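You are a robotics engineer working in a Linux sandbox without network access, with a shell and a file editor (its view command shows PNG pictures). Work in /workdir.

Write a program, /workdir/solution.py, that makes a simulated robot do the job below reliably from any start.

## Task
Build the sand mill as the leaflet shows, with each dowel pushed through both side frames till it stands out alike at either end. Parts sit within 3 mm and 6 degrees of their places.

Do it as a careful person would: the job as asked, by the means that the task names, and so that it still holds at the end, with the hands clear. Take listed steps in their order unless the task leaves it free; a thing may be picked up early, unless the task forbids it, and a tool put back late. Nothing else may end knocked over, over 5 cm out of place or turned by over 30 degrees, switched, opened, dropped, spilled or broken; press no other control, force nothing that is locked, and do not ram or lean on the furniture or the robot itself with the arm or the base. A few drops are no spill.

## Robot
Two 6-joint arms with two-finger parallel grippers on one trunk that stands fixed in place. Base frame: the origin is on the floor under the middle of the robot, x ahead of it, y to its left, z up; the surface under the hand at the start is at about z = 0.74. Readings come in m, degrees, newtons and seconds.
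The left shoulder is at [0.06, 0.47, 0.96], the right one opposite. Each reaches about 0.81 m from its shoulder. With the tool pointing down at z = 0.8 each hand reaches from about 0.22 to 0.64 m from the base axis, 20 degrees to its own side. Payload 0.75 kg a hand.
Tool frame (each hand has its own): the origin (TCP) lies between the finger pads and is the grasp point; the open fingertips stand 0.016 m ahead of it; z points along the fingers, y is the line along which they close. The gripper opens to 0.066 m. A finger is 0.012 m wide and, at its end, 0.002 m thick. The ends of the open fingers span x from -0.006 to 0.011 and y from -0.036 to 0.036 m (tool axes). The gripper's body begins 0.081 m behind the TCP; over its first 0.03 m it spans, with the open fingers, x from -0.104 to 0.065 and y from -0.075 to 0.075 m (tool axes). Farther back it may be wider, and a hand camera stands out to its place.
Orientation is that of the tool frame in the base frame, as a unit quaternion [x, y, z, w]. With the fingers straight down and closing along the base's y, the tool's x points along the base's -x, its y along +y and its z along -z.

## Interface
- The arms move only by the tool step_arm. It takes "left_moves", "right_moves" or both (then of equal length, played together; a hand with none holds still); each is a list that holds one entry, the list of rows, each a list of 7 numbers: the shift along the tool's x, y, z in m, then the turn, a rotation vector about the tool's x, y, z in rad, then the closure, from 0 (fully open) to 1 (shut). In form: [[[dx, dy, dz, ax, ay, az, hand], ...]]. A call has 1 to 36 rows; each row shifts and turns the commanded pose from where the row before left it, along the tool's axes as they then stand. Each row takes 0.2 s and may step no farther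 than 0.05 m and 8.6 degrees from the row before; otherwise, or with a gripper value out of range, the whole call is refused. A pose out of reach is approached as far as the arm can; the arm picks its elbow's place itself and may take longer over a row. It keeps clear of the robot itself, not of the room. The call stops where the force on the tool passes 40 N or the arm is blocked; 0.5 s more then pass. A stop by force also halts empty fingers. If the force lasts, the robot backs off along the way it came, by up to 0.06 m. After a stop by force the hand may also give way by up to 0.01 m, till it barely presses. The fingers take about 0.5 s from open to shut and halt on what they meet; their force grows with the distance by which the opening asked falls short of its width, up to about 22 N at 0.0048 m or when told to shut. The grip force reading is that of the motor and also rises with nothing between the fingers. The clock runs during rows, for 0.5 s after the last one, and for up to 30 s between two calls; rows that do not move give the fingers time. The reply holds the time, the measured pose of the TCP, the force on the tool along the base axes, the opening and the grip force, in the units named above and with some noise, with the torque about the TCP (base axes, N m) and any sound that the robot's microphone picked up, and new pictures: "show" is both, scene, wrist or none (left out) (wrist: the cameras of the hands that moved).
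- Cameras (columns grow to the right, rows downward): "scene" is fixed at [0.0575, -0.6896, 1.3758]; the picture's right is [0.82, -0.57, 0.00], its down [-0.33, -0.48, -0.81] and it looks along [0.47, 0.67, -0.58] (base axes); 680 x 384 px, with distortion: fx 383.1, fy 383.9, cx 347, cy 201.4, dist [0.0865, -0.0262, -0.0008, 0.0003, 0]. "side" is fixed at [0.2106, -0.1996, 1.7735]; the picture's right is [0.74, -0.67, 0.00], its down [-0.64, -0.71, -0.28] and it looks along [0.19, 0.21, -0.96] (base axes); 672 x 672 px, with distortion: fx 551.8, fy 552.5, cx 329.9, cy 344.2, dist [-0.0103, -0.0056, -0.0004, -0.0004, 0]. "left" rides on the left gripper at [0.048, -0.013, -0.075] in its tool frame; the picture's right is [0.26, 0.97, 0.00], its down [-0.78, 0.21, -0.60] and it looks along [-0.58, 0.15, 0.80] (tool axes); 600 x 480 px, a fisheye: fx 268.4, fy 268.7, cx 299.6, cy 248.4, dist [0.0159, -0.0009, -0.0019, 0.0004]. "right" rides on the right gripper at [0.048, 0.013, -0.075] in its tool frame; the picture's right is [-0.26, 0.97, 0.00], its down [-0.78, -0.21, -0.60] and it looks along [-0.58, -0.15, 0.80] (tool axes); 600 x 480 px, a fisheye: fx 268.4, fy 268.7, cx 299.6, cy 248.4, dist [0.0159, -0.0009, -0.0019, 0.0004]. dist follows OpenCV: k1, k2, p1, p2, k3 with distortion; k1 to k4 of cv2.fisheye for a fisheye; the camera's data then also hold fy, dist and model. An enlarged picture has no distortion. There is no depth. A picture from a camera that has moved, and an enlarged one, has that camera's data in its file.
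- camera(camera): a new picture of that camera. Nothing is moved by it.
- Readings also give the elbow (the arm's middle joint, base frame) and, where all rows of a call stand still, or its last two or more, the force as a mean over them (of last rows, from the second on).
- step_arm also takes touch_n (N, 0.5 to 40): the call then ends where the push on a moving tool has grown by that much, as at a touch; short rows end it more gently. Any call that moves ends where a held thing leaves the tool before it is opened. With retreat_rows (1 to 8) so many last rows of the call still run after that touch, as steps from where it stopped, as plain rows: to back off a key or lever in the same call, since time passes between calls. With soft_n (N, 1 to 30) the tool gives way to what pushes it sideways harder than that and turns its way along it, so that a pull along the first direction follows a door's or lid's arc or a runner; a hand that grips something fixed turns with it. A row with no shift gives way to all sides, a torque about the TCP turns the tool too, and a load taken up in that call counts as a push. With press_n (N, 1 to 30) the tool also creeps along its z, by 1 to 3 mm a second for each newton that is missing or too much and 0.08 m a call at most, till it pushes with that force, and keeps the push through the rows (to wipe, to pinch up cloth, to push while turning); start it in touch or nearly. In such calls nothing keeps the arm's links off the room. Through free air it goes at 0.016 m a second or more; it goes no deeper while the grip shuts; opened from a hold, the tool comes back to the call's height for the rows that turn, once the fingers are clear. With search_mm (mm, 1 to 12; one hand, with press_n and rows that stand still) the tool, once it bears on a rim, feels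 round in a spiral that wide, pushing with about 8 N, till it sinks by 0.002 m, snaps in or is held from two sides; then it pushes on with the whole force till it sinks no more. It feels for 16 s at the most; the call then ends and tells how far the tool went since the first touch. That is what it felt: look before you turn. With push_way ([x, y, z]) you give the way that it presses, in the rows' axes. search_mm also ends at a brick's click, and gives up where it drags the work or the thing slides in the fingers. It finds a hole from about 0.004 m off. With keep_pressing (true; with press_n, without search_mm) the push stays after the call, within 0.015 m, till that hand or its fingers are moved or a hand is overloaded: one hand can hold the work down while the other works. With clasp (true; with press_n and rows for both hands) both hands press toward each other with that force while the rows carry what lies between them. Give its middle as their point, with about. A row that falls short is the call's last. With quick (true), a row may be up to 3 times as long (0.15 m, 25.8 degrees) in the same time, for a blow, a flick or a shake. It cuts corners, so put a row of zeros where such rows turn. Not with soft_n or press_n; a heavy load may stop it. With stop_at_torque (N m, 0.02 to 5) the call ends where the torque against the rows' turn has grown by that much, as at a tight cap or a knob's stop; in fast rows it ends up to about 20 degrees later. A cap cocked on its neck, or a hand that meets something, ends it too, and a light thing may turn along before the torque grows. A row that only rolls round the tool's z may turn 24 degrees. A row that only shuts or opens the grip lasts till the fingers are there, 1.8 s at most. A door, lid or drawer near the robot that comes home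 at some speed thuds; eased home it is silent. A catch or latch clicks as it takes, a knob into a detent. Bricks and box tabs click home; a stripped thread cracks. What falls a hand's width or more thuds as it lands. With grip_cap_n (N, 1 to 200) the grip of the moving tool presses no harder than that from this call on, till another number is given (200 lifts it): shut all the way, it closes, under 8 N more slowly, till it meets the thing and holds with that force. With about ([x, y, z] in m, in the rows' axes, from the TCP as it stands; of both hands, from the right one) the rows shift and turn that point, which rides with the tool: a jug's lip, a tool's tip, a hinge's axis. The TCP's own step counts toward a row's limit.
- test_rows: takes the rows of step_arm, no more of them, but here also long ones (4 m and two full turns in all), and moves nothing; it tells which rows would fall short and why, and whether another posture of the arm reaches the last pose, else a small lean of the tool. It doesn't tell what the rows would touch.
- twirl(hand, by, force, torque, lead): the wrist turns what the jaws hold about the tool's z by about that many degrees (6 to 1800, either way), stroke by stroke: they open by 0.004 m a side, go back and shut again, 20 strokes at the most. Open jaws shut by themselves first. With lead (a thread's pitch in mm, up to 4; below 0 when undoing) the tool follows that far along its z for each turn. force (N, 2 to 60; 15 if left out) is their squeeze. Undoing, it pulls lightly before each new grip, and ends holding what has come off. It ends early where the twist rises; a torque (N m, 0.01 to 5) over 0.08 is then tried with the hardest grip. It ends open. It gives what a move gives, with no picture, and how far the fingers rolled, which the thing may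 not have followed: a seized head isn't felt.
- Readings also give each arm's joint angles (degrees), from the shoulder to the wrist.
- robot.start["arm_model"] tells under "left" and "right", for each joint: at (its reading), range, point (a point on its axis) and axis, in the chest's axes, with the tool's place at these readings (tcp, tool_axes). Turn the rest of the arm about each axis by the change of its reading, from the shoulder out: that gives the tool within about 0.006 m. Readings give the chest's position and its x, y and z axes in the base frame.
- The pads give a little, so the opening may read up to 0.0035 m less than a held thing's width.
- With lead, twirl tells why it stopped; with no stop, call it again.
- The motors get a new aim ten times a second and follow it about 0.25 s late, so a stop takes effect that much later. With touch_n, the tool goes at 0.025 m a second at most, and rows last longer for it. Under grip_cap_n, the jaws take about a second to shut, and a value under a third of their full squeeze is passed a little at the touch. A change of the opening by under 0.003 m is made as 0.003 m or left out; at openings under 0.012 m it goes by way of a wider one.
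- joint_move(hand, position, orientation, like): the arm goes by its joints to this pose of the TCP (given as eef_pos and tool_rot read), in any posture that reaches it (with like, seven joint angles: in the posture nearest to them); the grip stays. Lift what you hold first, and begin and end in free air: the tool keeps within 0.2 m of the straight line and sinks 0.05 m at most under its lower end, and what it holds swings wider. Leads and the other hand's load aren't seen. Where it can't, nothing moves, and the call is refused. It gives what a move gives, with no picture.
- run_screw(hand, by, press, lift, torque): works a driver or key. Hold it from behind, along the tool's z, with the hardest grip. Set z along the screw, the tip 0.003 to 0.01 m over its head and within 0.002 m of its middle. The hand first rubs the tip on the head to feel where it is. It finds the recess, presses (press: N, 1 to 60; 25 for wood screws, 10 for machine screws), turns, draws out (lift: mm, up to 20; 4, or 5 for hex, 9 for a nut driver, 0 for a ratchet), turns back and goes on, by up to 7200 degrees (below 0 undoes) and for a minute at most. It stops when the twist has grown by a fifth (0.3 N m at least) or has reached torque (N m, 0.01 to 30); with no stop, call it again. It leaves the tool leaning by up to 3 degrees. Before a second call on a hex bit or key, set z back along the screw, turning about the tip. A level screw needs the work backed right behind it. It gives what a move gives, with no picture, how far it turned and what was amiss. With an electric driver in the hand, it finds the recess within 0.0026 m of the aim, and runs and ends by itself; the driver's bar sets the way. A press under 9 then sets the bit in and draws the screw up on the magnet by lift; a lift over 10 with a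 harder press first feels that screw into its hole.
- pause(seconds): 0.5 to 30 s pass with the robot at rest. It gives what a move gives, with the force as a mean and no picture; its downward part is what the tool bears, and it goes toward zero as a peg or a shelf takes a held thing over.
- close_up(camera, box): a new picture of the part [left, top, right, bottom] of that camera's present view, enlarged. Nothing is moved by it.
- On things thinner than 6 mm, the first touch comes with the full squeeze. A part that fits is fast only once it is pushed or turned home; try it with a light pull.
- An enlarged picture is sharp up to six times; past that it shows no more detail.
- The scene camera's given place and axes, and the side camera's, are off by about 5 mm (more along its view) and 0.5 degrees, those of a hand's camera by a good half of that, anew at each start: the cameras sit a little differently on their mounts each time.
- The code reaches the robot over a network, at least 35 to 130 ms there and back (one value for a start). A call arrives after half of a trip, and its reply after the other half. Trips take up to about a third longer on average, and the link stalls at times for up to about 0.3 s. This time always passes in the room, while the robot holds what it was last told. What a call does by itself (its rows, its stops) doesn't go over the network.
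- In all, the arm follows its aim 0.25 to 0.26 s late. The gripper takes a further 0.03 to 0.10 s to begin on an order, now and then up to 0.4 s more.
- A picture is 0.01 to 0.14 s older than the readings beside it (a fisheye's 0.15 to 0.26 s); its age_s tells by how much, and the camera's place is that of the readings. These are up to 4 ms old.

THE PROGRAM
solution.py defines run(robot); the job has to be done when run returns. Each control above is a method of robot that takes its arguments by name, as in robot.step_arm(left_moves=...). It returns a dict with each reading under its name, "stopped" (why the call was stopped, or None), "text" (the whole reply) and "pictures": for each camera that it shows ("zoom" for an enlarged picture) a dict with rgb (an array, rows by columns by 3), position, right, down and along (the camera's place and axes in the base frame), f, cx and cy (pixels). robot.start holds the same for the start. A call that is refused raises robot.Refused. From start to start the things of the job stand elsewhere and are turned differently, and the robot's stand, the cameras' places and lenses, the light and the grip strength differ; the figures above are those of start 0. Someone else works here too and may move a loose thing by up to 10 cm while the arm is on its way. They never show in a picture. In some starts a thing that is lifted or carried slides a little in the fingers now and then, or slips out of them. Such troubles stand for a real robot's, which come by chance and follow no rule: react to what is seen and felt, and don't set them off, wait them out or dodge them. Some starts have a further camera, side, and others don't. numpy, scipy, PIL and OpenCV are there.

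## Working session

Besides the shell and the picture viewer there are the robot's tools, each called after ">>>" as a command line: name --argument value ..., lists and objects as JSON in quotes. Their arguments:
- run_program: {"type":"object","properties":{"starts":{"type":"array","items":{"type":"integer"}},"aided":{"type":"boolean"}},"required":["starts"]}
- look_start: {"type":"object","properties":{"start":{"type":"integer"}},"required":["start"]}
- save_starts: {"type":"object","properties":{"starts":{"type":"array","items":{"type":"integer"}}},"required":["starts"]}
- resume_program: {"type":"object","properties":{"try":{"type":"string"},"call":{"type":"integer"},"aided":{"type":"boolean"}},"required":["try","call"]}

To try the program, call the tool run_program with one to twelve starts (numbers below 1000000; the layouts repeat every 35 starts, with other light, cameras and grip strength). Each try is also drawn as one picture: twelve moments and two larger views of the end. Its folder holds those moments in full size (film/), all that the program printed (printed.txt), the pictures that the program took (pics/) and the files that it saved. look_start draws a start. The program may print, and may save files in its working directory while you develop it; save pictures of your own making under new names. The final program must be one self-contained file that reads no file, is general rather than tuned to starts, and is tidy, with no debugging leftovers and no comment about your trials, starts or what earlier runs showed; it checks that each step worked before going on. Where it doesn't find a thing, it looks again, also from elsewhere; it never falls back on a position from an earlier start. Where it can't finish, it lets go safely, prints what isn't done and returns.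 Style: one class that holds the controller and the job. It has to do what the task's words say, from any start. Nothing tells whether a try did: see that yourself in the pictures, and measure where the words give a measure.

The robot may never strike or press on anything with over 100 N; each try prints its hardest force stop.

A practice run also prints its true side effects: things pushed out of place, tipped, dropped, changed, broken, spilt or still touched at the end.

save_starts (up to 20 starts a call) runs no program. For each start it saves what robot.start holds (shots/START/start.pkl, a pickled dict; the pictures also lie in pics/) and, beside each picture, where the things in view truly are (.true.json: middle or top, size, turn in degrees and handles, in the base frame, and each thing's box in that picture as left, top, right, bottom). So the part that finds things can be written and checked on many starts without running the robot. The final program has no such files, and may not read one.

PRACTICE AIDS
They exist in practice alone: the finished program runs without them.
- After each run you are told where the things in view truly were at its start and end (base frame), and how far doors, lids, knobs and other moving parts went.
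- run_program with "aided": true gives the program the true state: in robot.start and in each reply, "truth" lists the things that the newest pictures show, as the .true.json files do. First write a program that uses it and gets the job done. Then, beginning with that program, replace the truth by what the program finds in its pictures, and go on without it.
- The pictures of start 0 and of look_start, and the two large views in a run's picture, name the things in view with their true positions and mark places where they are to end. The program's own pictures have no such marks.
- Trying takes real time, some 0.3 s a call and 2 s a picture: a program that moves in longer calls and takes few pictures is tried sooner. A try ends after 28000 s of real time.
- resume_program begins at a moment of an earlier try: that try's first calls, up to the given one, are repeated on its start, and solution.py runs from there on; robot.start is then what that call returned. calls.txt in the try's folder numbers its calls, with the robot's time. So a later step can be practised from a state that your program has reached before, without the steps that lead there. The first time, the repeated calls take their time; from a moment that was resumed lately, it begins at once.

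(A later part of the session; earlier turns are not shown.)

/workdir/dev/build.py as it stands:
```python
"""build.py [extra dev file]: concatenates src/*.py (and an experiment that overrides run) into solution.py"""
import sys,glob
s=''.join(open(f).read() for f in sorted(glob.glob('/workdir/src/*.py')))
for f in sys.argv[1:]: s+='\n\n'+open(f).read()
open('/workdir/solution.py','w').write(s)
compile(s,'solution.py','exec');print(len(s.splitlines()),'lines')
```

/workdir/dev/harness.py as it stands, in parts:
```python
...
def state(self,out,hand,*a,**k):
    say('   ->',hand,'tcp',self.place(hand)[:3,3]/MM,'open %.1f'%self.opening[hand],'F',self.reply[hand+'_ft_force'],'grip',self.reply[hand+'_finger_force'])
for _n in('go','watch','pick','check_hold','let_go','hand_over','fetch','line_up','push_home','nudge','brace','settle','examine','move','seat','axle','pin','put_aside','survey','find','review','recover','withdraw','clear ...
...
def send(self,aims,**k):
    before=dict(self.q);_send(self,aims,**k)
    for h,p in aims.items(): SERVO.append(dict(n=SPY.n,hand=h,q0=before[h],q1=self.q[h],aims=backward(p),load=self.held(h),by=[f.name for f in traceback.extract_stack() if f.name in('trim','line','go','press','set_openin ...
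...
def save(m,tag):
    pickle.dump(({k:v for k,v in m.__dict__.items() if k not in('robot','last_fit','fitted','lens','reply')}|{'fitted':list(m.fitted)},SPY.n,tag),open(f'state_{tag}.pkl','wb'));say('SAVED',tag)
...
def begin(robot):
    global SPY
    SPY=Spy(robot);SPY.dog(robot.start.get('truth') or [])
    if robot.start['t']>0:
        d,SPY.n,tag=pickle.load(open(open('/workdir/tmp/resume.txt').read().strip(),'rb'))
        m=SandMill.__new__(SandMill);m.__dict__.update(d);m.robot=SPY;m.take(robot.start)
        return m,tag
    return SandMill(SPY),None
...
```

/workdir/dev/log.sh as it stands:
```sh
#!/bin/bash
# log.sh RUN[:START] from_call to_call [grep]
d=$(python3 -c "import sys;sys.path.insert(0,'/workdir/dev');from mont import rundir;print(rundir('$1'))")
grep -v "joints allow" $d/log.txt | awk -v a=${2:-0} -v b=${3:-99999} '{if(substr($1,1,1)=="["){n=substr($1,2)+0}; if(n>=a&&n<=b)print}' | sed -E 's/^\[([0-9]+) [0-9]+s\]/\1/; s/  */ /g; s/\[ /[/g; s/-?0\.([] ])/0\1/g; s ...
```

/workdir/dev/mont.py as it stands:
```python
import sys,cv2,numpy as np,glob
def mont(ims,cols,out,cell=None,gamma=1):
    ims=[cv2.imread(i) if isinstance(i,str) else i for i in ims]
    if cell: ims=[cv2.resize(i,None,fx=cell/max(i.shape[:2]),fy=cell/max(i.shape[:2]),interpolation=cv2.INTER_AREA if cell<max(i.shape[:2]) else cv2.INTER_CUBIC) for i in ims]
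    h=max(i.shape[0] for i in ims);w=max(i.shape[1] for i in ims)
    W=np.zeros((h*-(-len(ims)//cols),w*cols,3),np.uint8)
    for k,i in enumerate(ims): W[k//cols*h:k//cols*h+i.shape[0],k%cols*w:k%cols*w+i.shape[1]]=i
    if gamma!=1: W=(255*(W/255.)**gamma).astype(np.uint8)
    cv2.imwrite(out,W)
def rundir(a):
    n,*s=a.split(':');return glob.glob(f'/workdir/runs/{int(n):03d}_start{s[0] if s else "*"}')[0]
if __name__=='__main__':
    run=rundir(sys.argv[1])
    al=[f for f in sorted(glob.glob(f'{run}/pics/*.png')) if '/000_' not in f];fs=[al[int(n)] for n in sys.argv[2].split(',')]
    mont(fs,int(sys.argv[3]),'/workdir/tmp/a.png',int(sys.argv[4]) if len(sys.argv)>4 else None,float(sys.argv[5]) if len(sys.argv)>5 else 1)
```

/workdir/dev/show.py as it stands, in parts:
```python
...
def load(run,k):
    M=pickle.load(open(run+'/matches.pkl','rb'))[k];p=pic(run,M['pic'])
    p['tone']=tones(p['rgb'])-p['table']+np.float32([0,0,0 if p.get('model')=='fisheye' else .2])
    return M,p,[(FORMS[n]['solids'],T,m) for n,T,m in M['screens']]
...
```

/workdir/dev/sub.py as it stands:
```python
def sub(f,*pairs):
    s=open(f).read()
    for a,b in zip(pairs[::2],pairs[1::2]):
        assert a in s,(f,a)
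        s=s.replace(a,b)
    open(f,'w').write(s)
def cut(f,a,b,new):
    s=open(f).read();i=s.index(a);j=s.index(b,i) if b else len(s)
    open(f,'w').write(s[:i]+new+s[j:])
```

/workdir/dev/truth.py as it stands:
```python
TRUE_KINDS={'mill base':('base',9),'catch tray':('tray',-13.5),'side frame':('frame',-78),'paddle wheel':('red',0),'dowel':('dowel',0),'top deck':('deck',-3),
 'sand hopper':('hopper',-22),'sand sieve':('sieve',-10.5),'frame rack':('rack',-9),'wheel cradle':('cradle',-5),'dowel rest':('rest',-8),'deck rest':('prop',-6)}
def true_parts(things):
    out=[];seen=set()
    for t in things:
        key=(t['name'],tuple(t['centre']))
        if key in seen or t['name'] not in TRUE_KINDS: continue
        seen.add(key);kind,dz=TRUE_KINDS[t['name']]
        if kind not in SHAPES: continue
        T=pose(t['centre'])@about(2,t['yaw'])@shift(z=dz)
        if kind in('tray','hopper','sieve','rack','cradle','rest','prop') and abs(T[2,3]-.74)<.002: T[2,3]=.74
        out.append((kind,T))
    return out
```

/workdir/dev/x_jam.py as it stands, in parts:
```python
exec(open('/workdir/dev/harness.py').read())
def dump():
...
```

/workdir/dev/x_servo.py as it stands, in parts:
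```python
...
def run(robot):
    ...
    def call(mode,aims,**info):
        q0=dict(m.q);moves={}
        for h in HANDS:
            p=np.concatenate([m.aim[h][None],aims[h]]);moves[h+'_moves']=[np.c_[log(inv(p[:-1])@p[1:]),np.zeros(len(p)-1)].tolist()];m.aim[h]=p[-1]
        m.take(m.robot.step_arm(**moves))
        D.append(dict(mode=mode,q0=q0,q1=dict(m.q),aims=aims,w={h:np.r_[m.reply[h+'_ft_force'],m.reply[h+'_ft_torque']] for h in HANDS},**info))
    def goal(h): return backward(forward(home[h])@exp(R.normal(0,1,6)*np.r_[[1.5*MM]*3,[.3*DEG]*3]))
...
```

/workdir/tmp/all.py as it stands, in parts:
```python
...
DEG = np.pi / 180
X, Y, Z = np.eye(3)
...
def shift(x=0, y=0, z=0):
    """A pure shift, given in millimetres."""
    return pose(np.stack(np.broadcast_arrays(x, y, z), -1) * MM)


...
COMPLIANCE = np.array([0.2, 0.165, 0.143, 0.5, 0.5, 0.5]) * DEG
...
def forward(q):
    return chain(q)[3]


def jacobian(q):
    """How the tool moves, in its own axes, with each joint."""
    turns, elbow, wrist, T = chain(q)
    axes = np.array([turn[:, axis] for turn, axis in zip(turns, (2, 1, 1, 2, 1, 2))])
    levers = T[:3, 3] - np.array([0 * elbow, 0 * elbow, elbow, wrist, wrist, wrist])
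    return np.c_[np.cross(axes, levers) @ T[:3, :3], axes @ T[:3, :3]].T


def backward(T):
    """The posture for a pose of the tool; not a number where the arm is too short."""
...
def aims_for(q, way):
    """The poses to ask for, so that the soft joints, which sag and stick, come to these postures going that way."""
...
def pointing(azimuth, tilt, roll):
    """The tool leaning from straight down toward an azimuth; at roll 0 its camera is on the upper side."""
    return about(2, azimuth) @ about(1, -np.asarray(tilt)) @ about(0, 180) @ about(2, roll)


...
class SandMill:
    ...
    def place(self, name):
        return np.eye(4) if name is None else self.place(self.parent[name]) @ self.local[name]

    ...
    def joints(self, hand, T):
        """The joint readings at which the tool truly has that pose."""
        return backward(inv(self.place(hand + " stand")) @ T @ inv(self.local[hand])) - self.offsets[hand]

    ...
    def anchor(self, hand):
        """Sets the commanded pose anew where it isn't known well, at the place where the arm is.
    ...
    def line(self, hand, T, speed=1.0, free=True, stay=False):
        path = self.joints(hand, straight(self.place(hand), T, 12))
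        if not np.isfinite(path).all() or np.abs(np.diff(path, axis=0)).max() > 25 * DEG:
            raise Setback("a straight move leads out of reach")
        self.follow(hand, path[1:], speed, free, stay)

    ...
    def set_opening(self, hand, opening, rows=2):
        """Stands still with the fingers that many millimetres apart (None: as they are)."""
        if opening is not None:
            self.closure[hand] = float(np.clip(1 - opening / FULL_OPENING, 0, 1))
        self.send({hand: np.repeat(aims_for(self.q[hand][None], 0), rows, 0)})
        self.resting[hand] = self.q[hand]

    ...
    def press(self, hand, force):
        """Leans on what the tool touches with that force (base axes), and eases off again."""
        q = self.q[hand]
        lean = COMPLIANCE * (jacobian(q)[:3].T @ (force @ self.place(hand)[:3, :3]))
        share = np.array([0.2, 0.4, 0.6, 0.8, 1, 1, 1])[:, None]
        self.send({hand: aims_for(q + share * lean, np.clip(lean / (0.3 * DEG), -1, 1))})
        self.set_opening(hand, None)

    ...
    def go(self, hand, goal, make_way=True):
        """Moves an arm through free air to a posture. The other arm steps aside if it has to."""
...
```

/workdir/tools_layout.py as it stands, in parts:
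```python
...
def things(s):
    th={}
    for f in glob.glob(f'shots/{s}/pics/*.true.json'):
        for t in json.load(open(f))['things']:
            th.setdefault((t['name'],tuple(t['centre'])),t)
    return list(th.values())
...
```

```bash
cd /workdir && cat > dev/x_stiff.py <<'E'
exec(open('/workdir/dev/harness.py').read())
def run(robot):
    m,tag=begin(robot);h='right'
    m.unknown=0
    T=shift(300,-250,800)@pointing(45,25,0)
    m.set_opening(h,0)
    m.go(h,m.joints(h,shift(z=150)@T));m.line(h,T,0.5)
    m.line(h,shift(z=-55)@T,0.15,False)
    m.line(h,shift(z=-20)@m.place(h),0.1,False)
    base=backward(m.aim[h]);rows=[]
    for j in (0,3,4,5,0,3):
        for d in (0.6,1.2,0,-0.6,-1.2,0):
            q=base.copy();q[j]+=d*DEG
            m.send({h:np.repeat(forward(q)[None],4,0)})
            R=forward(m.q[h])[:3,:3];w=np.r_[np.array(m.reply[h+'_ft_force'])@R,np.array(m.reply[h+'_ft_torque'])@R]
            rows.append(np.r_[(q-m.q[h])/DEG,jacobian(m.q[h]).T@w,m.reply[h+'_ft_force']])
    rows=np.array(rows);np.save('rows.npy',rows)
    for j in range(6):
        print(j,np.polyfit(rows[:,6+j],rows[:,j],1),'corr %.2f'%np.corrcoef(rows[:,6+j],rows[:,j])[0,1],'range',np.ptp(rows[:,j]).round(2),np.ptp(rows[:,6+j]).round(2))
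    print(rows[0,12:])
    m.line(h,shift(z=60)@m.place(h),0.3,False)
E
python3 dev/build.py dev/x_stiff.py; python3 - <<'E'
import os;os.chdir('/workdir')
import tools_layout
for s in (0,3,7):
    print(s,[(x['name'][:8],[round(v,2) for v in x['centre'][:2]]) for x in tools_layout.things(s) if x['centre'][1]<-0.1])
E
```

```text
2789 lines
0 [('paddle w', [0.67, -0.19]), ('paddle w', [0.37, -0.41]), ('dowel', [0.34, -0.14]), ('dowel', [0.34, -0.19]), ('dowel', [0.34, -0.23]), ('dowel', [0.35, -0.28]), ('top deck', [0.56, -0.23]), ('dowel re', [0.34, -0.21]), ('wheel cr', [0.46, -0.22])]
3 [('dowel', [0.27, -0.22]), ('dowel', [0.28, -0.26]), ('dowel', [0.29, -0.3]), ('dowel', [0.3, -0.35]), ('top deck', [0.52, -0.31]), ('dowel re', [0.29, -0.28]), ('wheel cr', [0.41, -0.27])]
7 [('paddle w', [0.45, -0.33]), ('dowel', [0.27, -0.12]), ('dowel', [0.27, -0.17]), ('dowel', [0.27, -0.21]), ('dowel', [0.27, -0.25]), ('top deck', [0.55, -0.17]), ('dowel re', [0.27, -0.19]), ('wheel cr', [0.4, -0.21])]
```

```bash
cd /workdir && python3 - <<'E'
import os,numpy as np;os.chdir('/workdir')
import tools_layout
for s in range(35):
    th=tools_layout.things(s)
    for p in ((0.3,-0.25),(0.3,-0.35)):
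        d=min(np.hypot(*(np.array(x['centre'][:2])-p)) for x in th)
        if d>0.14: print(s,p,round(d,3))
E
```

```text
2 (0.3, -0.35) 0.221
5 (0.3, -0.35) 0.222
29 (0.3, -0.35) 0.18
```

```bash
cd /workdir && sed -i 's/shift(300,-250,800)@pointing(45,25,0)/shift(320,-350,800)@pointing(45,25,180)/; s/m.unknown=0/m.unknown=60/' dev/x_stiff.py && sed -i 's/m.go(h,m.joints(h,shift(z=150)@T))/m.go(h,m.joints(h,shift(z=180)@T))/' dev/x_stiff.py && python3 dev/build.py dev/x_stiff.py
```

```text
2789 lines
```

>>> run_program --starts '[2]' --aided true

```text
start 2: the program crashed; ended at 23 s after 6 calls; force stops 1, the hardest at 57 N; side effects: none; picture: runs/055_start2/film.png
truly, at the start (base frame, m): mill base middle [0.367, 0.104, 0.749], turned -92.0 degrees; catch tray middle [0.302, 0.288, 0.753], turned 2.0 degrees; side frame middle [0.456, 0.487, 0.836], turned -60.0 degrees; side frame middle [0.409, 0.461, 0.836], turned -60.0 degrees; paddle wheel middle [0.368, -0.14, 0.772], turned 0.0 degrees; paddle wheel middle [0.49, 0.203, 0.768], turned 33.0 degrees; dowel middle [0.242, 0.008, 0.755], turned -93.0 degrees; dowel middle [0.24, -0.035, 0.755], turned -93.0 degrees; dowel middle [0.237, -0.079, 0.755], turned -93.0 degrees; dowel middle [0.234, -0.123, 0.755], turned -93.0 degrees; top deck middle [0.5, -0.154, 0.755], turned -113.0 degrees; sand hopper middle [0.248, 0.506, 0.762], turned -139.0 degrees; sand sieve middle [0.234, 0.107, 0.75], turned 37.0 degrees; wheel cradle middle [0.343, -0.115, 0.745], turned -95.0 degrees; dowel rest middle [0.238, -0.057, 0.748], turned -93.0 degrees; deck rest middle [0.5, -0.154, 0.746], turned -113.0 degrees
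truly, at the end (base frame, m): mill base middle [0.367, 0.104, 0.749], turned -92.0 degrees; catch tray middle [0.302, 0.288, 0.753], turned 2.0 degrees; side frame middle [0.456, 0.487, 0.836], turned -60.0 degrees; side frame middle [0.409, 0.461, 0.836], turned -60.0 degrees; paddle wheel middle [0.368, -0.14, 0.772], turned 0.0 degrees; paddle wheel middle [0.49, 0.203, 0.768], turned 33.0 degrees; dowel middle [0.242, 0.008, 0.755], turned -93.0 degrees; dowel middle [0.24, -0.035, 0.755], turned -93.0 degrees; dowel middle [0.237, -0.079, 0.755], turned -93.0 degrees; dowel middle [0.234, -0.123, 0.755], turned -93.0 degrees; top deck middle [0.5, -0.154, 0.755], turned -113.0 degrees; sand hopper middle [0.248, 0.506, 0.762], turned -139.0 degrees; sand sieve middle [0.234, 0.107, 0.75], turned 37.0 degrees; wheel cradle middle [0.343, -0.115, 0.745], turned -95.0 degrees; deck rest middle [0.5, -0.154, 0.746], turned -113.0 degrees; dowel rest middle [0.238, -0.057, 0.748], turned -93.0 degrees
Traceback (most recent call last):
  File "solution.py", line 2776, in run
    m.line(h,shift(z=-55)@T,0.15,False)
    ~~~~~~^^^^^^^^^^^^^^^^^^^^^^^^^^^^^
  File "solution.py", line 1246, in line
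    self.follow(hand, path[1:], speed, free, stay)
    ~~~~~~~~~~~^^^^^^^^^^^^^^^^^^^^^^^^^^^^^^^^^^^
  File "solution.py", line 1223, in follow
    return self.follow(hand, path[41:], speed, free)
           ~~~~~~~~~~~^^^^^^^^^^^^^^^^^^^^^^^^^^^^^^
  File "solution.py", line 1229, in follow
    self.send({hand: np.concatenate([aims, aims_for(rows[-1:], 0)]) if stay else aims})
    ~~~~~~~~~^^^^^^^^^^^^^^^^^^^^^^^^^^^^^^^^^^^^^^^^^^^^^^^^^^^^^^^^^^^^^^^^^^^^^^^^^^
  File "<string>", line 70, in send
  File "solution.py", line 1213, in send
    raise Setback(f"the arm {self.reply['stopped']}")
<run_path>.Setback: the arm stopped in row 24 (right hand): the force on the tool passed its limit at 57 N (the readings are from after the stop); the commanded pose is now the measured one
```

```bash
cd /workdir && python3 - <<'E'
import sys;sys.path.insert(0,'dev')
from sub import *
sub('dev/x_stiff.py',"""    m.line(h,shift(z=-55)@T,0.15,False)
    m.line(h,shift(z=-20)@m.place(h),0.1,False)
""","""    for _ in range(30):
        m.line(h,shift(z=-4)@m.place(h),0.15,False)
        if abs(m.reply[h+'_ft_force'][2])>7: break
    m.press(h,-12*Z);q=m.q[h]
    m.send({h:np.repeat(aims_for((q+COMPLIANCE*(jacobian(q)[:3].T@(-16*Z@m.place(h)[:3,:3])))[None],0),3,0)})
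    print(m.place(h)[:3,3],m.reply[h+'_ft_force'])
""")
E
python3 dev/build.py dev/x_stiff.py
```

```text
2793 lines
```

>>> run_program --starts '[2]' --aided true

```text
start 2: the program ran to its end; ended at 108 s after 60 calls; force stops 0; side effects: none; picture: runs/056_start2/film.png
truly, at the start (base frame, m): mill base middle [0.367, 0.104, 0.749], turned -92.0 degrees; catch tray middle [0.302, 0.288, 0.753], turned 2.0 degrees; side frame middle [0.456, 0.487, 0.836], turned -60.0 degrees; side frame middle [0.409, 0.461, 0.836], turned -60.0 degrees; paddle wheel middle [0.368, -0.14, 0.772], turned 0.0 degrees; paddle wheel middle [0.49, 0.203, 0.768], turned 33.0 degrees; dowel middle [0.242, 0.008, 0.755], turned -93.0 degrees; dowel middle [0.24, -0.035, 0.755], turned -93.0 degrees; dowel middle [0.237, -0.079, 0.755], turned -93.0 degrees; dowel middle [0.234, -0.123, 0.755], turned -93.0 degrees; top deck middle [0.5, -0.154, 0.755], turned -113.0 degrees; sand hopper middle [0.248, 0.506, 0.762], turned -139.0 degrees; sand sieve middle [0.234, 0.107, 0.75], turned 37.0 degrees; wheel cradle middle [0.343, -0.115, 0.745], turned -95.0 degrees; dowel rest middle [0.238, -0.057, 0.748], turned -93.0 degrees; deck rest middle [0.5, -0.154, 0.746], turned -113.0 degrees
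truly, at the end (base frame, m): mill base middle [0.367, 0.104, 0.749], turned -92.0 degrees; catch tray middle [0.302, 0.288, 0.753], turned 2.0 degrees; side frame middle [0.456, 0.487, 0.836], turned -60.0 degrees; side frame middle [0.409, 0.461, 0.836], turned -60.0 degrees; paddle wheel middle [0.368, -0.14, 0.772], turned 0.0 degrees; paddle wheel middle [0.49, 0.203, 0.768], turned 33.0 degrees; dowel middle [0.242, 0.008, 0.755], turned -93.0 degrees; dowel middle [0.24, -0.035, 0.755], turned -93.0 degrees; dowel middle [0.237, -0.079, 0.755], turned -93.0 degrees; dowel middle [0.234, -0.123, 0.755], turned -93.0 degrees; top deck middle [0.5, -0.154, 0.755], turned -113.0 degrees; sand hopper middle [0.248, 0.506, 0.762], turned -139.0 degrees; sand sieve middle [0.234, 0.107, 0.75], turned 37.0 degrees; wheel cradle middle [0.343, -0.115, 0.745], turned -95.0 degrees; deck rest middle [0.5, -0.154, 0.746], turned -113.0 degrees; dowel rest middle [0.238, -0.057, 0.748], turned -93.0 degrees
[ 0.32 -0.35  0.76] [4.9, 0.9, 4.7]
0 [-0.79 -0.14] corr -0.90 range 2.15 2.35
1 [-0.01  0.2 ] corr -0.21 range 0.16 2.24
2 [-0.08 -0.14] corr -0.61 range 0.46 2.94
3 [ 2.73 -0.92] corr 0.36 range 3.2 0.45
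4 [-0.56  0.12] corr -0.71 range 1.68 1.85
5 [-9.68  0.31] corr -0.50 range 2.79 0.16
[ 5.1 -0.5  5.6]
```

```bash
cd /workdir && python3 - <<'E'
import numpy as np
np.set_printoptions(precision=2,suppress=True,linewidth=200)
r=np.load('runs/056_start2/rows.npy')
for k,j in enumerate((0,3,4,5,0,3)):
    print(j,'dq',r[6*k:6*k+6,j],'tau',r[6*k:6*k+6,6+j],'Fz',r[6*k:6*k+6,14].mean().round(1))
E
```

```text
0 dq [ 0.31  0.99 -0.18 -0.68 -0.95 -0.02] tau [-0.77 -1.33 -0.04  0.29  0.97  0.18] Fz 5.2
3 dq [ 0.13 -1.95 -0.77 -1.65 -0.86 -2.16] tau [ 0.18 -0.05  0.04  0.19  0.21  0.04] Fz 8.6
4 dq [ 0.    0.48 -0.69 -0.67 -1.19 -0.2 ] tau [ 0.39 -0.05  0.78  1.36  1.79  1.01] Fz 10.1
5 dq [ 1.52 -0.01 -0.21  0.08  0.97 -0.21] tau [-0.05 -0.04  0.05 -0.02 -0.01  0.03] Fz 8.2
0 dq [ 0.5   0.97 -0.08 -0.92 -1.16 -0.01] tau [-0.54 -0.99 -0.    0.79  1.02 -0.03] Fz 8.8
3 dq [-0.25 -1.37 -0.48 -1.07 -1.16 -1.06] tau [ 0.04 -0.08  0.15  0.14  0.13  0.12] Fz 10.6
```

```bash
cd /workdir
W=170 dev/log.sh 054:74 1000 1110 'STATUS|TRUTH|SETBACK|nudge|brace|seat|settle|vague' | head -40
```

```text
1023 check_seat hopper
1025 vague [('hopper', (0.32))]
1025 settle
1027 vague [('frame 1', (0.4)), ('frame 2', (0.39)), ('dowel 1', (0.24)), ('dowel 2', (0.42)), ('deck', (0.29)), ('dowel 3', (0.31)), ('dowel 4', (0.36))]
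1027 STATUS deck [-0.6 -0.6 140.3] frame 1 [-0.1 24.9 0.4] lean 0.3 frame 2 [-0.1 -25.1 0.2] lean 0.3 hopper [-14.7 -0.2 132.3] yellow [23.5 2. 55.2] red [-25.9 -1.9 93.2
1028 TRUTH frame [-1. -25. 78.] t0 frame [0 25. 78.] t0 wheel [24. -2. 53.] wheel [-26. -2. 93.] dowel [24. -1. 54.] dowel [-26. -1. 94.] dowel [74. 1. 151.] dowel [-75. 
1028 nudge dowel 2
1030 brace left dowel 2
1039 braced [0.3 0.6 -0.4 0 0.2 -0.3] lean [(0.3), (0.2)]
1043 nudge left 3.64 [-3.7 -0.6 -2. 0.2 0 0.2] lean [(-0.1), (-0.3)] [-2.5, -1.5, 1.0]
1046 nudge left 1.21 [-0.1 0.3 -1. -0.1 0.4 0.1] lean [(0.2), (0.1)] [-0.2, -0.6, 0.9]
1049 nudge left 0.44 [0.3 0.1 -0.7 0 0.4 0.1] lean [(0.2), (0.1)] [-1.8, -0.5, 1.0]
1054 vague [('frame 1', (0.51)), ('frame 2', (0.49)), ('dowel 1', (0.22)), ('dowel 2', (0.35)), ('deck', (0.37)), ('dowel 3', (1.34)), ('dowel 4', (0.38))]
1064 vague [('frame 1', (0.35)), ('frame 2', (0.36)), ('dowel 1', (0.3)), ('dowel 2', (0.51)), ('deck', (0.28)), ('dowel 3', (0.38)), ('dowel 4', (0.31))]
1064 STATUS deck [-0.6 -0.4 140.5] frame 1 [-0.1 24.9 0.4] lean 0.3 frame 2 [-0.1 -25.1 0.2] lean 0.3 hopper [-14.7 0 132.4] yellow [23.5 2.1 55.2] red [-25.9 -1.7 93.3] 
1065 TRUTH frame [-1. -25. 78.] t0 frame [0 25. 78.] t0 wheel [24. -2. 53.] wheel [-26. 0 93.] dowel [24. -1. 54.] dowel [-26. 1. 94.] dowel [74. 1. 151.] dowel [-75. -1.
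1065 nudge dowel 2
1070 brace left dowel 2
1070 SAVED 1070_seat
1070 SETBACK ("the left hand can't steady the frames",) ['assemble', 'g', 'g', 'seat', 'g', 'settle', 'g', 'nudge', 'g', 'brace']
1082 settle
1084 vague [('frame 1', (0.53)), ('frame 2', (0.53)), ('dowel 1', (0.37)), ('dowel 2', (0.51)), ('deck', (0.38)), ('dowel 3', (0.53)), ('dowel 4', (0.41))]
1084 STATUS deck [-0.6 0.2 140.5] frame 1 [-0.1 25. 0.4] lean 0.0 frame 2 [-0.1 -25. 0.2] lean -0.6 hopper [-14.7 0.6 132.4] yellow [23.5 2.5 55.2] red [-25.9 -1. 93.3] d
1085 TRUTH frame [-1. -25. 78.] t0 frame [0 25. 78.] t0 wheel [24. -2. 53.] wheel [-26. 0 93.] dowel [24. -1. 54.] dowel [-26. 1. 94.] dowel [74. 1. 151.] dowel [-75. -1.
1085 seat sieve 7 ['deck', 'hopper'] hopper
```

```bash
cd /workdir && W=330 dev/log.sh 054:74 690 1200 'STATUS|TRUTH' | sed 's/frame 1.*red \[[^]]*\]//; s/frame \[[^]]*\] t[0-9]//g' | cut -c1-230; W=150 dev/log.sh 054:74 1020 1086 'dowel 2:' | cut -c1-120
```

```text
700 STATUS deck [0 -0.4 140.2]  dowel 1 [24. -0.5 54.3] dowel 2 [-26.2 -0.8 94. ] tray [0.6 1.4 -11.5]
701 TRUTH   wheel [23. -1. 53.] wheel [-26. 0 93.] dowel [23. 0 54.] dowel [-26. 0 94.] deck [0 0 143.]
818 STATUS deck [-0.3 0.2 140.3]  dowel 1 [23.9 -0.2 54.3] dowel 2 [-26.2 -0.3 94. ] tray [0.6 1.4 -11.5]
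819 TRUTH   wheel [24. -1. 53.] wheel [-25. 0 93.] dowel [25. 0 54.] dowel [-25. 0 94.] dowel [75. -3. 152.] deck [1. 2. 143.]
847 STATUS deck [-0.2 -0.9 140.4]  dowel 1 [23.9 -0.6 54.3] dowel 2 [-26.2 -1.3 94.1] dowel 3 [73.7 -0.3 152. ] tray [0.6 1.4 -11.5]
848 TRUTH   wheel [24. -1. 53.] wheel [-26. -1. 93.] dowel [24. -1. 54.] dowel [-26. -1. 94.] dowel [74. 0 151.] deck [1. 0 143.]
954 STATUS deck [-0.1 -0.9 140.3]  dowel 1 [23.9 -0.6 54.3] dowel 2 [-26.2 -1.4 94.1] dowel 3 [73.6 -0.4 151.9] tray [0.6 1.4 -11.5]
955 TRUTH   wheel [24. -2. 53.] wheel [-26. -2. 93.] dowel [24. -2. 54.] dowel [-26. -2. 94.] dowel [74. 0 151.] dowel [-75. 4. 152.] deck [0 0 143.]
970 STATUS deck [-0.2 -0.2 140.4]  dowel 1 [23.9 -1.1 54.2] dowel 2 [-26.1 -1.9 94.1] dowel 3 [73.6 0.2 152.2] dowel 4 [-74.5 -1.1 151.9] tray [0.6 1.4 -11.5]
971 TRUTH   wheel [24. -2. 53.] wheel [-26. -2. 93.] dowel [24. -1. 54.] dowel [-26. -2. 94.] dowel [74. 1. 151.] dowel [-75. -1. 151.] deck [0 0 143.]
1027 STATUS deck [-0.6 -0.6 140.3]  dowel 1 [23.9 -1.1 54.3] dowel 2 [-26. -7.8 94.2] dowel 3 [73.8 -0.2 152. ] dowel 4 [-74.6 -1.6 151.7] tray [0.6 1.4 -11.5]
1028 TRUTH   wheel [24. -2. 53.] wheel [-26. -2. 93.] dowel [24. -1. 54.] dowel [-26. -1. 94.] dowel [74. 1. 151.] dowel [-75. -1. 151.] deck [-1. 0 143.] opper [-15. 1. 154.]
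1064 STATUS deck [-0.6 -0.4 140.5]  dowel 1 [23.8 -0.1 54.3] dowel 2 [-26.3 1.2 94.2] dowel 3 [73.6 0.8 152.1] dowel 4 [-74.4 -1.6 151.6] tray [0.6 1.4 -11.4]
1065 TRUTH   wheel [24. -2. 53.] wheel [-26. 0 93.] dowel [24. -1. 54.] dowel [-26. 1. 94.] dowel [74. 1. 151.] dowel [-75. -1. 151.] deck [-1. 0 143.] opper [-15. 1. 154.]
1084 STATUS deck [-0.6 0.2 140.5]  dowel 1 [23.8 0.3 54.3] dowel 2 [-26.2 1.9 94.3] dowel 3 [73.6 2.1 152.1] dowel 4 [-74.4 -0.7 151.7] tray [0.6 1.4 -11.4]
1085 TRUTH   wheel [24. -2. 53.] wheel [-26. 0 93.] dowel [24. -1. 54.] dowel [-26. 1. 94.] dowel [74. 1. 151.] dowel [-75. -1. 151.] deck [-1. 0 143.] opper [-15. 1. 154.]
1132 STATUS deck [-0.7 0.3 140.6]  dowel 1 [24. 0 54.4] dowel 2 [-26.1 1. 94.3] dowel 3 [73.7 1.1 152.1] dowel 4 [-74.5 -0.9 151.7] tray [0.6 1.4 -11.4]
1133 TRUTH   wheel [24. -2. 53.] wheel [-26. 0 93.] dowel [24. -1. 54.] dowel [-26. 1. 94.] dowel [74. 1. 151.] dowel [-75. -1. 151.] deck [-1. 0 143.] opper [-15. 1. 154.] sieve [-16. 1. 179.]
1040 m1398 p446 l dowel 2: None
1045 m1408 p449 l dowel 2: None
1048 m1416 p451 l dowel 2: None
1053 m1425 p453 l dowel 2: None
1083 m1460 p466 l dowel 2: None
```

```bash
cd /workdir && grep "dowel 2:" runs/054_start74/log.txt | awk -F'[][ ]' '$2>=965 && $2<=1090' | grep -v None | cut -c1-130
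```

```text
[969 1452s]   m1326 p417 l dowel 2: True  sh 0.71/0.20 n 42 sur 1 [-0.2  0.3  0.2  0.1  0.   0. ]
[970 1452s]   m1334 p418 r dowel 2: True  sh 0.84/0.80 n 39 sur 3 [-0.1  0.4 -0.5 -0.1  0.  -0.2]
[1026 1524s]   m1375 p441 l dowel 2: True  sh 0.71/0.66 n 40 sur 0 [ 0.   0.2 -0.1  0.1 -0.  -0. ]
[1027 1524s]   m1383 p442 r dowel 2: True WIDE sh 0.72/0.65 n 42 sur 9 [-2.6  4.1  0.1 -3.3 -0.   0.6]
[1042 1542s]   m1404 p448 r dowel 2: True WIDE sh 0.67/0.61 n 46 sur 8 [-1.8 -3.5 -0.3  2.5 -0.8 -3.8]
[1046 1546s]   m1412 p450 r dowel 2: True  sh 0.66/0.63 n 18 sur 1 [-0.2 -0.3 -0.9  0.2 -0.1 -0. ]
[1049 1548s]   m1420 p452 r dowel 2: True  sh 0.68/0.68 n 16 sur 0 [-0.  -0.1 -0.4  0.1 -0.   0.2]
[1054 1554s]   m1433 p454 r dowel 2: True  sh 0.67/0.57 n 42 sur 3 [-0.6 -0.3 -0.2 -0.8  0.1  0.4]
[1057 1559s]   m1441 p455 l dowel 2: True WIDE sh 0.75/0.66 n 47 sur 3 [ 0.3 -1.3 -2.5 -1.7 -0.1  0.3]
[1062 1559s]   m1449 p460 lz dowel 2: True  sh 0.74/0.64 n 47 sur 11 [-0.6  0.4  0.7  0.4 -0.   0.9]
[1084 1609s]   m1468 p467 r dowel 2: True  sh 0.32/0.34 n 17 sur 3 [-0.1  0.2  0.4 -0.2  0.1 -0. ]
```

```bash
cd /workdir && export OMP_NUM_THREADS=1 OPENBLAS_NUM_THREADS=1; python3 dev/show.py 054:74 1383,1404,1441 3 420
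```

```text
(no output)
```

View /workdir/tmp/a.png

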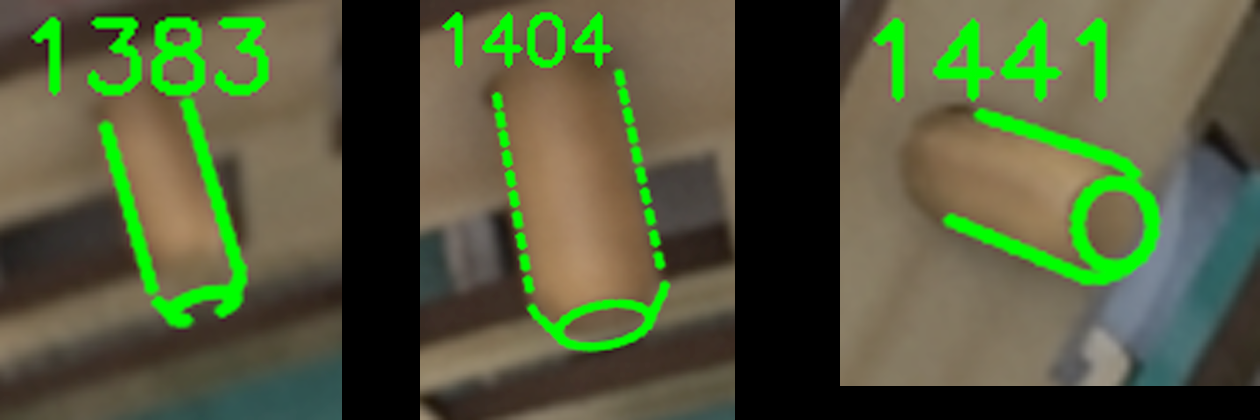

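```bash
cd /workdir && for s in 69 70 71 72 74 75 77; do grep TRUTH runs/054_start$s/log.txt | tail -1 | sed 's/  */ /g; s/\. / /g; s/\.\]/]/g; s/\[ /[/g' | cut -c1-330; done; ls runs/054_start69 | head -30
```

```text
[1306 1816s] TRUTH frame [0 -25 78] t0 frame [1 25 78] t0 wheel [24 0 53] wheel [-26 1 93] dowel [24 0 54] dowel [-26 -0 94] dowel [74 -0 151] dowel [-73 -1 151] deck [0 0 143] opper [-14 -0 154] sieve [-15 1 179]
[1127 1596s] TRUTH frame [1 -26 78] t0 frame [0 24 78] t0 wheel [25 -2 53] wheel [-25 -2 93] dowel [25 -2 54] dowel [-25 -1 94] dowel [75 1 151] dowel [-73 -2 151] deck [1 -1 143] opper [-13 -1 154] sieve [-12 -1 179]
[1119 1505s] TRUTH frame [1 -25 78] t0 frame [0 25 78] t0 wheel [-24 0 53] wheel [26 1 93] dowel [-24 -1 54] dowel [26 -1 94] dowel [-73 0 151] dowel [74 -0 151] deck [0 -0 143] opper [14 0 154] sieve [14 0 179]
[1068 1452s] TRUTH frame [-1 -26 78] t0 frame [0 25 78] t0 wheel [23 2 53] wheel [-26 2 93] dowel [24 -0 54] dowel [-26 -0 94] dowel [73 -1 151] dowel [-74 0 151] deck [0 -1 143] opper [-14 -0 154] sieve [-14 -0 179]
[1133 1661s] TRUTH frame [-1 -25 78] t0 frame [-0 25 78] t0 wheel [24 -2 53] wheel [-26 0 93] dowel [24 -1 54] dowel [-26 1 94] dowel [74 1 151] dowel [-75 -1 151] deck [-1 0 143] opper [-15 1 154] sieve [-16 1 179]
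[1116 1601s] TRUTH frame [0 -25 78] t0 frame [1 25 78] t0 wheel [24 0 53] wheel [-25 2 93] dowel [24 0 54] dowel [-26 2 94] dowel [74 -1 151] dowel [-74 -0 151] deck [1 0 143] opper [-13 -0 154] sieve [-13 -0 179]
[1252 1824s] TRUTH frame [-1 -25 78] t0 frame [-0 26 78] t0 wheel [24 2 53] wheel [-26 2 93] dowel [23 2 54] dowel [-27 0 94] dowel [73 2 151] dowel [-75 1 151] deck [0 0 143] opper [-14 0 154] sieve [-14 1 179]
calls.txt
film
film.png
log.txt
matches.pkl
pics
pics.pkl
printed.txt
servo.pkl
solution.py
state_101_recover.pkl
state_1103_pin.pkl
state_1219_recover.pkl
state_1263_seat.pkl
state_126_place_base.pkl
state_1306_seat.pkl
state_167_seat.pkl
state_207_seat.pkl
state_22_survey.pkl
state_252_seat.pkl
state_459_axle.pkl
state_664_axle.pkl
state_725_seat.pkl
state_82_place_base.pkl
state_949_pin.pkl
```

```bash
cd /workdir && for s in 69 70 71 72 74 75 77; do grep STATUS runs/054_start$s/log.txt | python3 -c "
import sys,re
print(' '.join('/'.join(re.findall(r'lean (\S+)',l))+('d' if 'deck' in l else '') for l in sys.stdin))"; done;  for s in 69 70 71 72 74 75 77; do echo $s $(grep -c '\] nudge ' runs/054_start$s/log.txt) $(grep -c '\] brace ' runs/054_start$s/log.txt) $(grep SETBACK runs/054_start$s/log.txt | sed 's/.*SETBACK (\(.*\)) \[.*/\1/' | tr '\n' ';'); done
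```

```text
  0.1 0.0/-0.0 -0.0/0.2 -0.1/0.0 -0.1/0.1 -0.1/-0.0 -0.2/-0.1d 0.0/-0.1d -0.1/-0.2d -0.1/-0.2d -0.1/-0.0d 0.4/0.6d 0.1/0.3d -0.2/-0.1d -0.0/0.0d -0.0/-0.0d -0.0/0.0d
 -0.1 -0.1/-0.1 3.3/3.2 -1.1/-1.0 0.6/-0.2 -0.3/0.1 -0.1/0.1 0.1/0.1d 0.2/0.1d 0.1/-0.0d 0.2/0.2d 0.2/0.1d 0.4/0.3d 0.4/0.3d 0.4/0.3d
 0.1 0.0/-0.0 0.1/-1.1 0.4/-0.5 0.1/-0.5 0.4/-0.2 0.3/0.4d 0.1/0.1d 0.2/0.2d 1.1/1.1d 0.2/0.3d 0.1/0.2d 0.3/0.3d
 0.2 0.1/0.1 -0.1/1.0 -0.5/0.1 -0.3/-0.1 -0.2/-0.1 -0.3/-0.2d -0.4/-0.4d -0.2/-0.3d 0.0/-0.1d -0.3/-0.3d -0.2/-0.3d -0.2/-0.2d -0.2/-0.3d
 0.1 0.1/0.1 -0.8/-1.0 0.3/-0.4 -1.9/-2.3 0.6/-0.1 0.3/0.2d 0.0/-0.2d 0.5/0.2d 0.5/0.4d 0.3/0.2d 0.3/0.3d 0.3/0.3d 0.0/-0.6d 0.0/0.0d
 0.2 0.1/-0.0 0.0/0.3 -0.0/0.1 0.3/0.3 -0.1/-0.1 0.1/0.0d -1.5/-1.5d -0.2/-0.2d -1.0/-1.1d -0.1/-0.1d -0.0/-0.1d 0.0/-0.0d 0.0/-0.0d 0.0/-0.1d
 0.1 0.1/0.0 0.0/0.9 -0.2/0.2 -3.3/-2.6 -0.1/-0.2 -0.1/-0.3 -0.0/-0.2d 0.3/0.2d 0.1/0.0d 0.1/-0.0d -0.3/-0.3d -0.3/-0.3d -0.2/-0.3d 0.0/-0.2d
69 6 9 "the base isn't where it was", 'base';"the dowel 1 doesn't go home",;
70 3 5 'the arm stopped in row 9 (left hand): the held thing left the tool; the commanded pose is now the measured one',;
71 2 5 "the base isn't where it was", 'base';
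72 3 5
74 4 6 "the left hand can't steady the frames",;
75 4 6
77 3 6 "the dowel 3 doesn't go home",;"the dowel 3 isn't where it was put", 'dowel 3';
```

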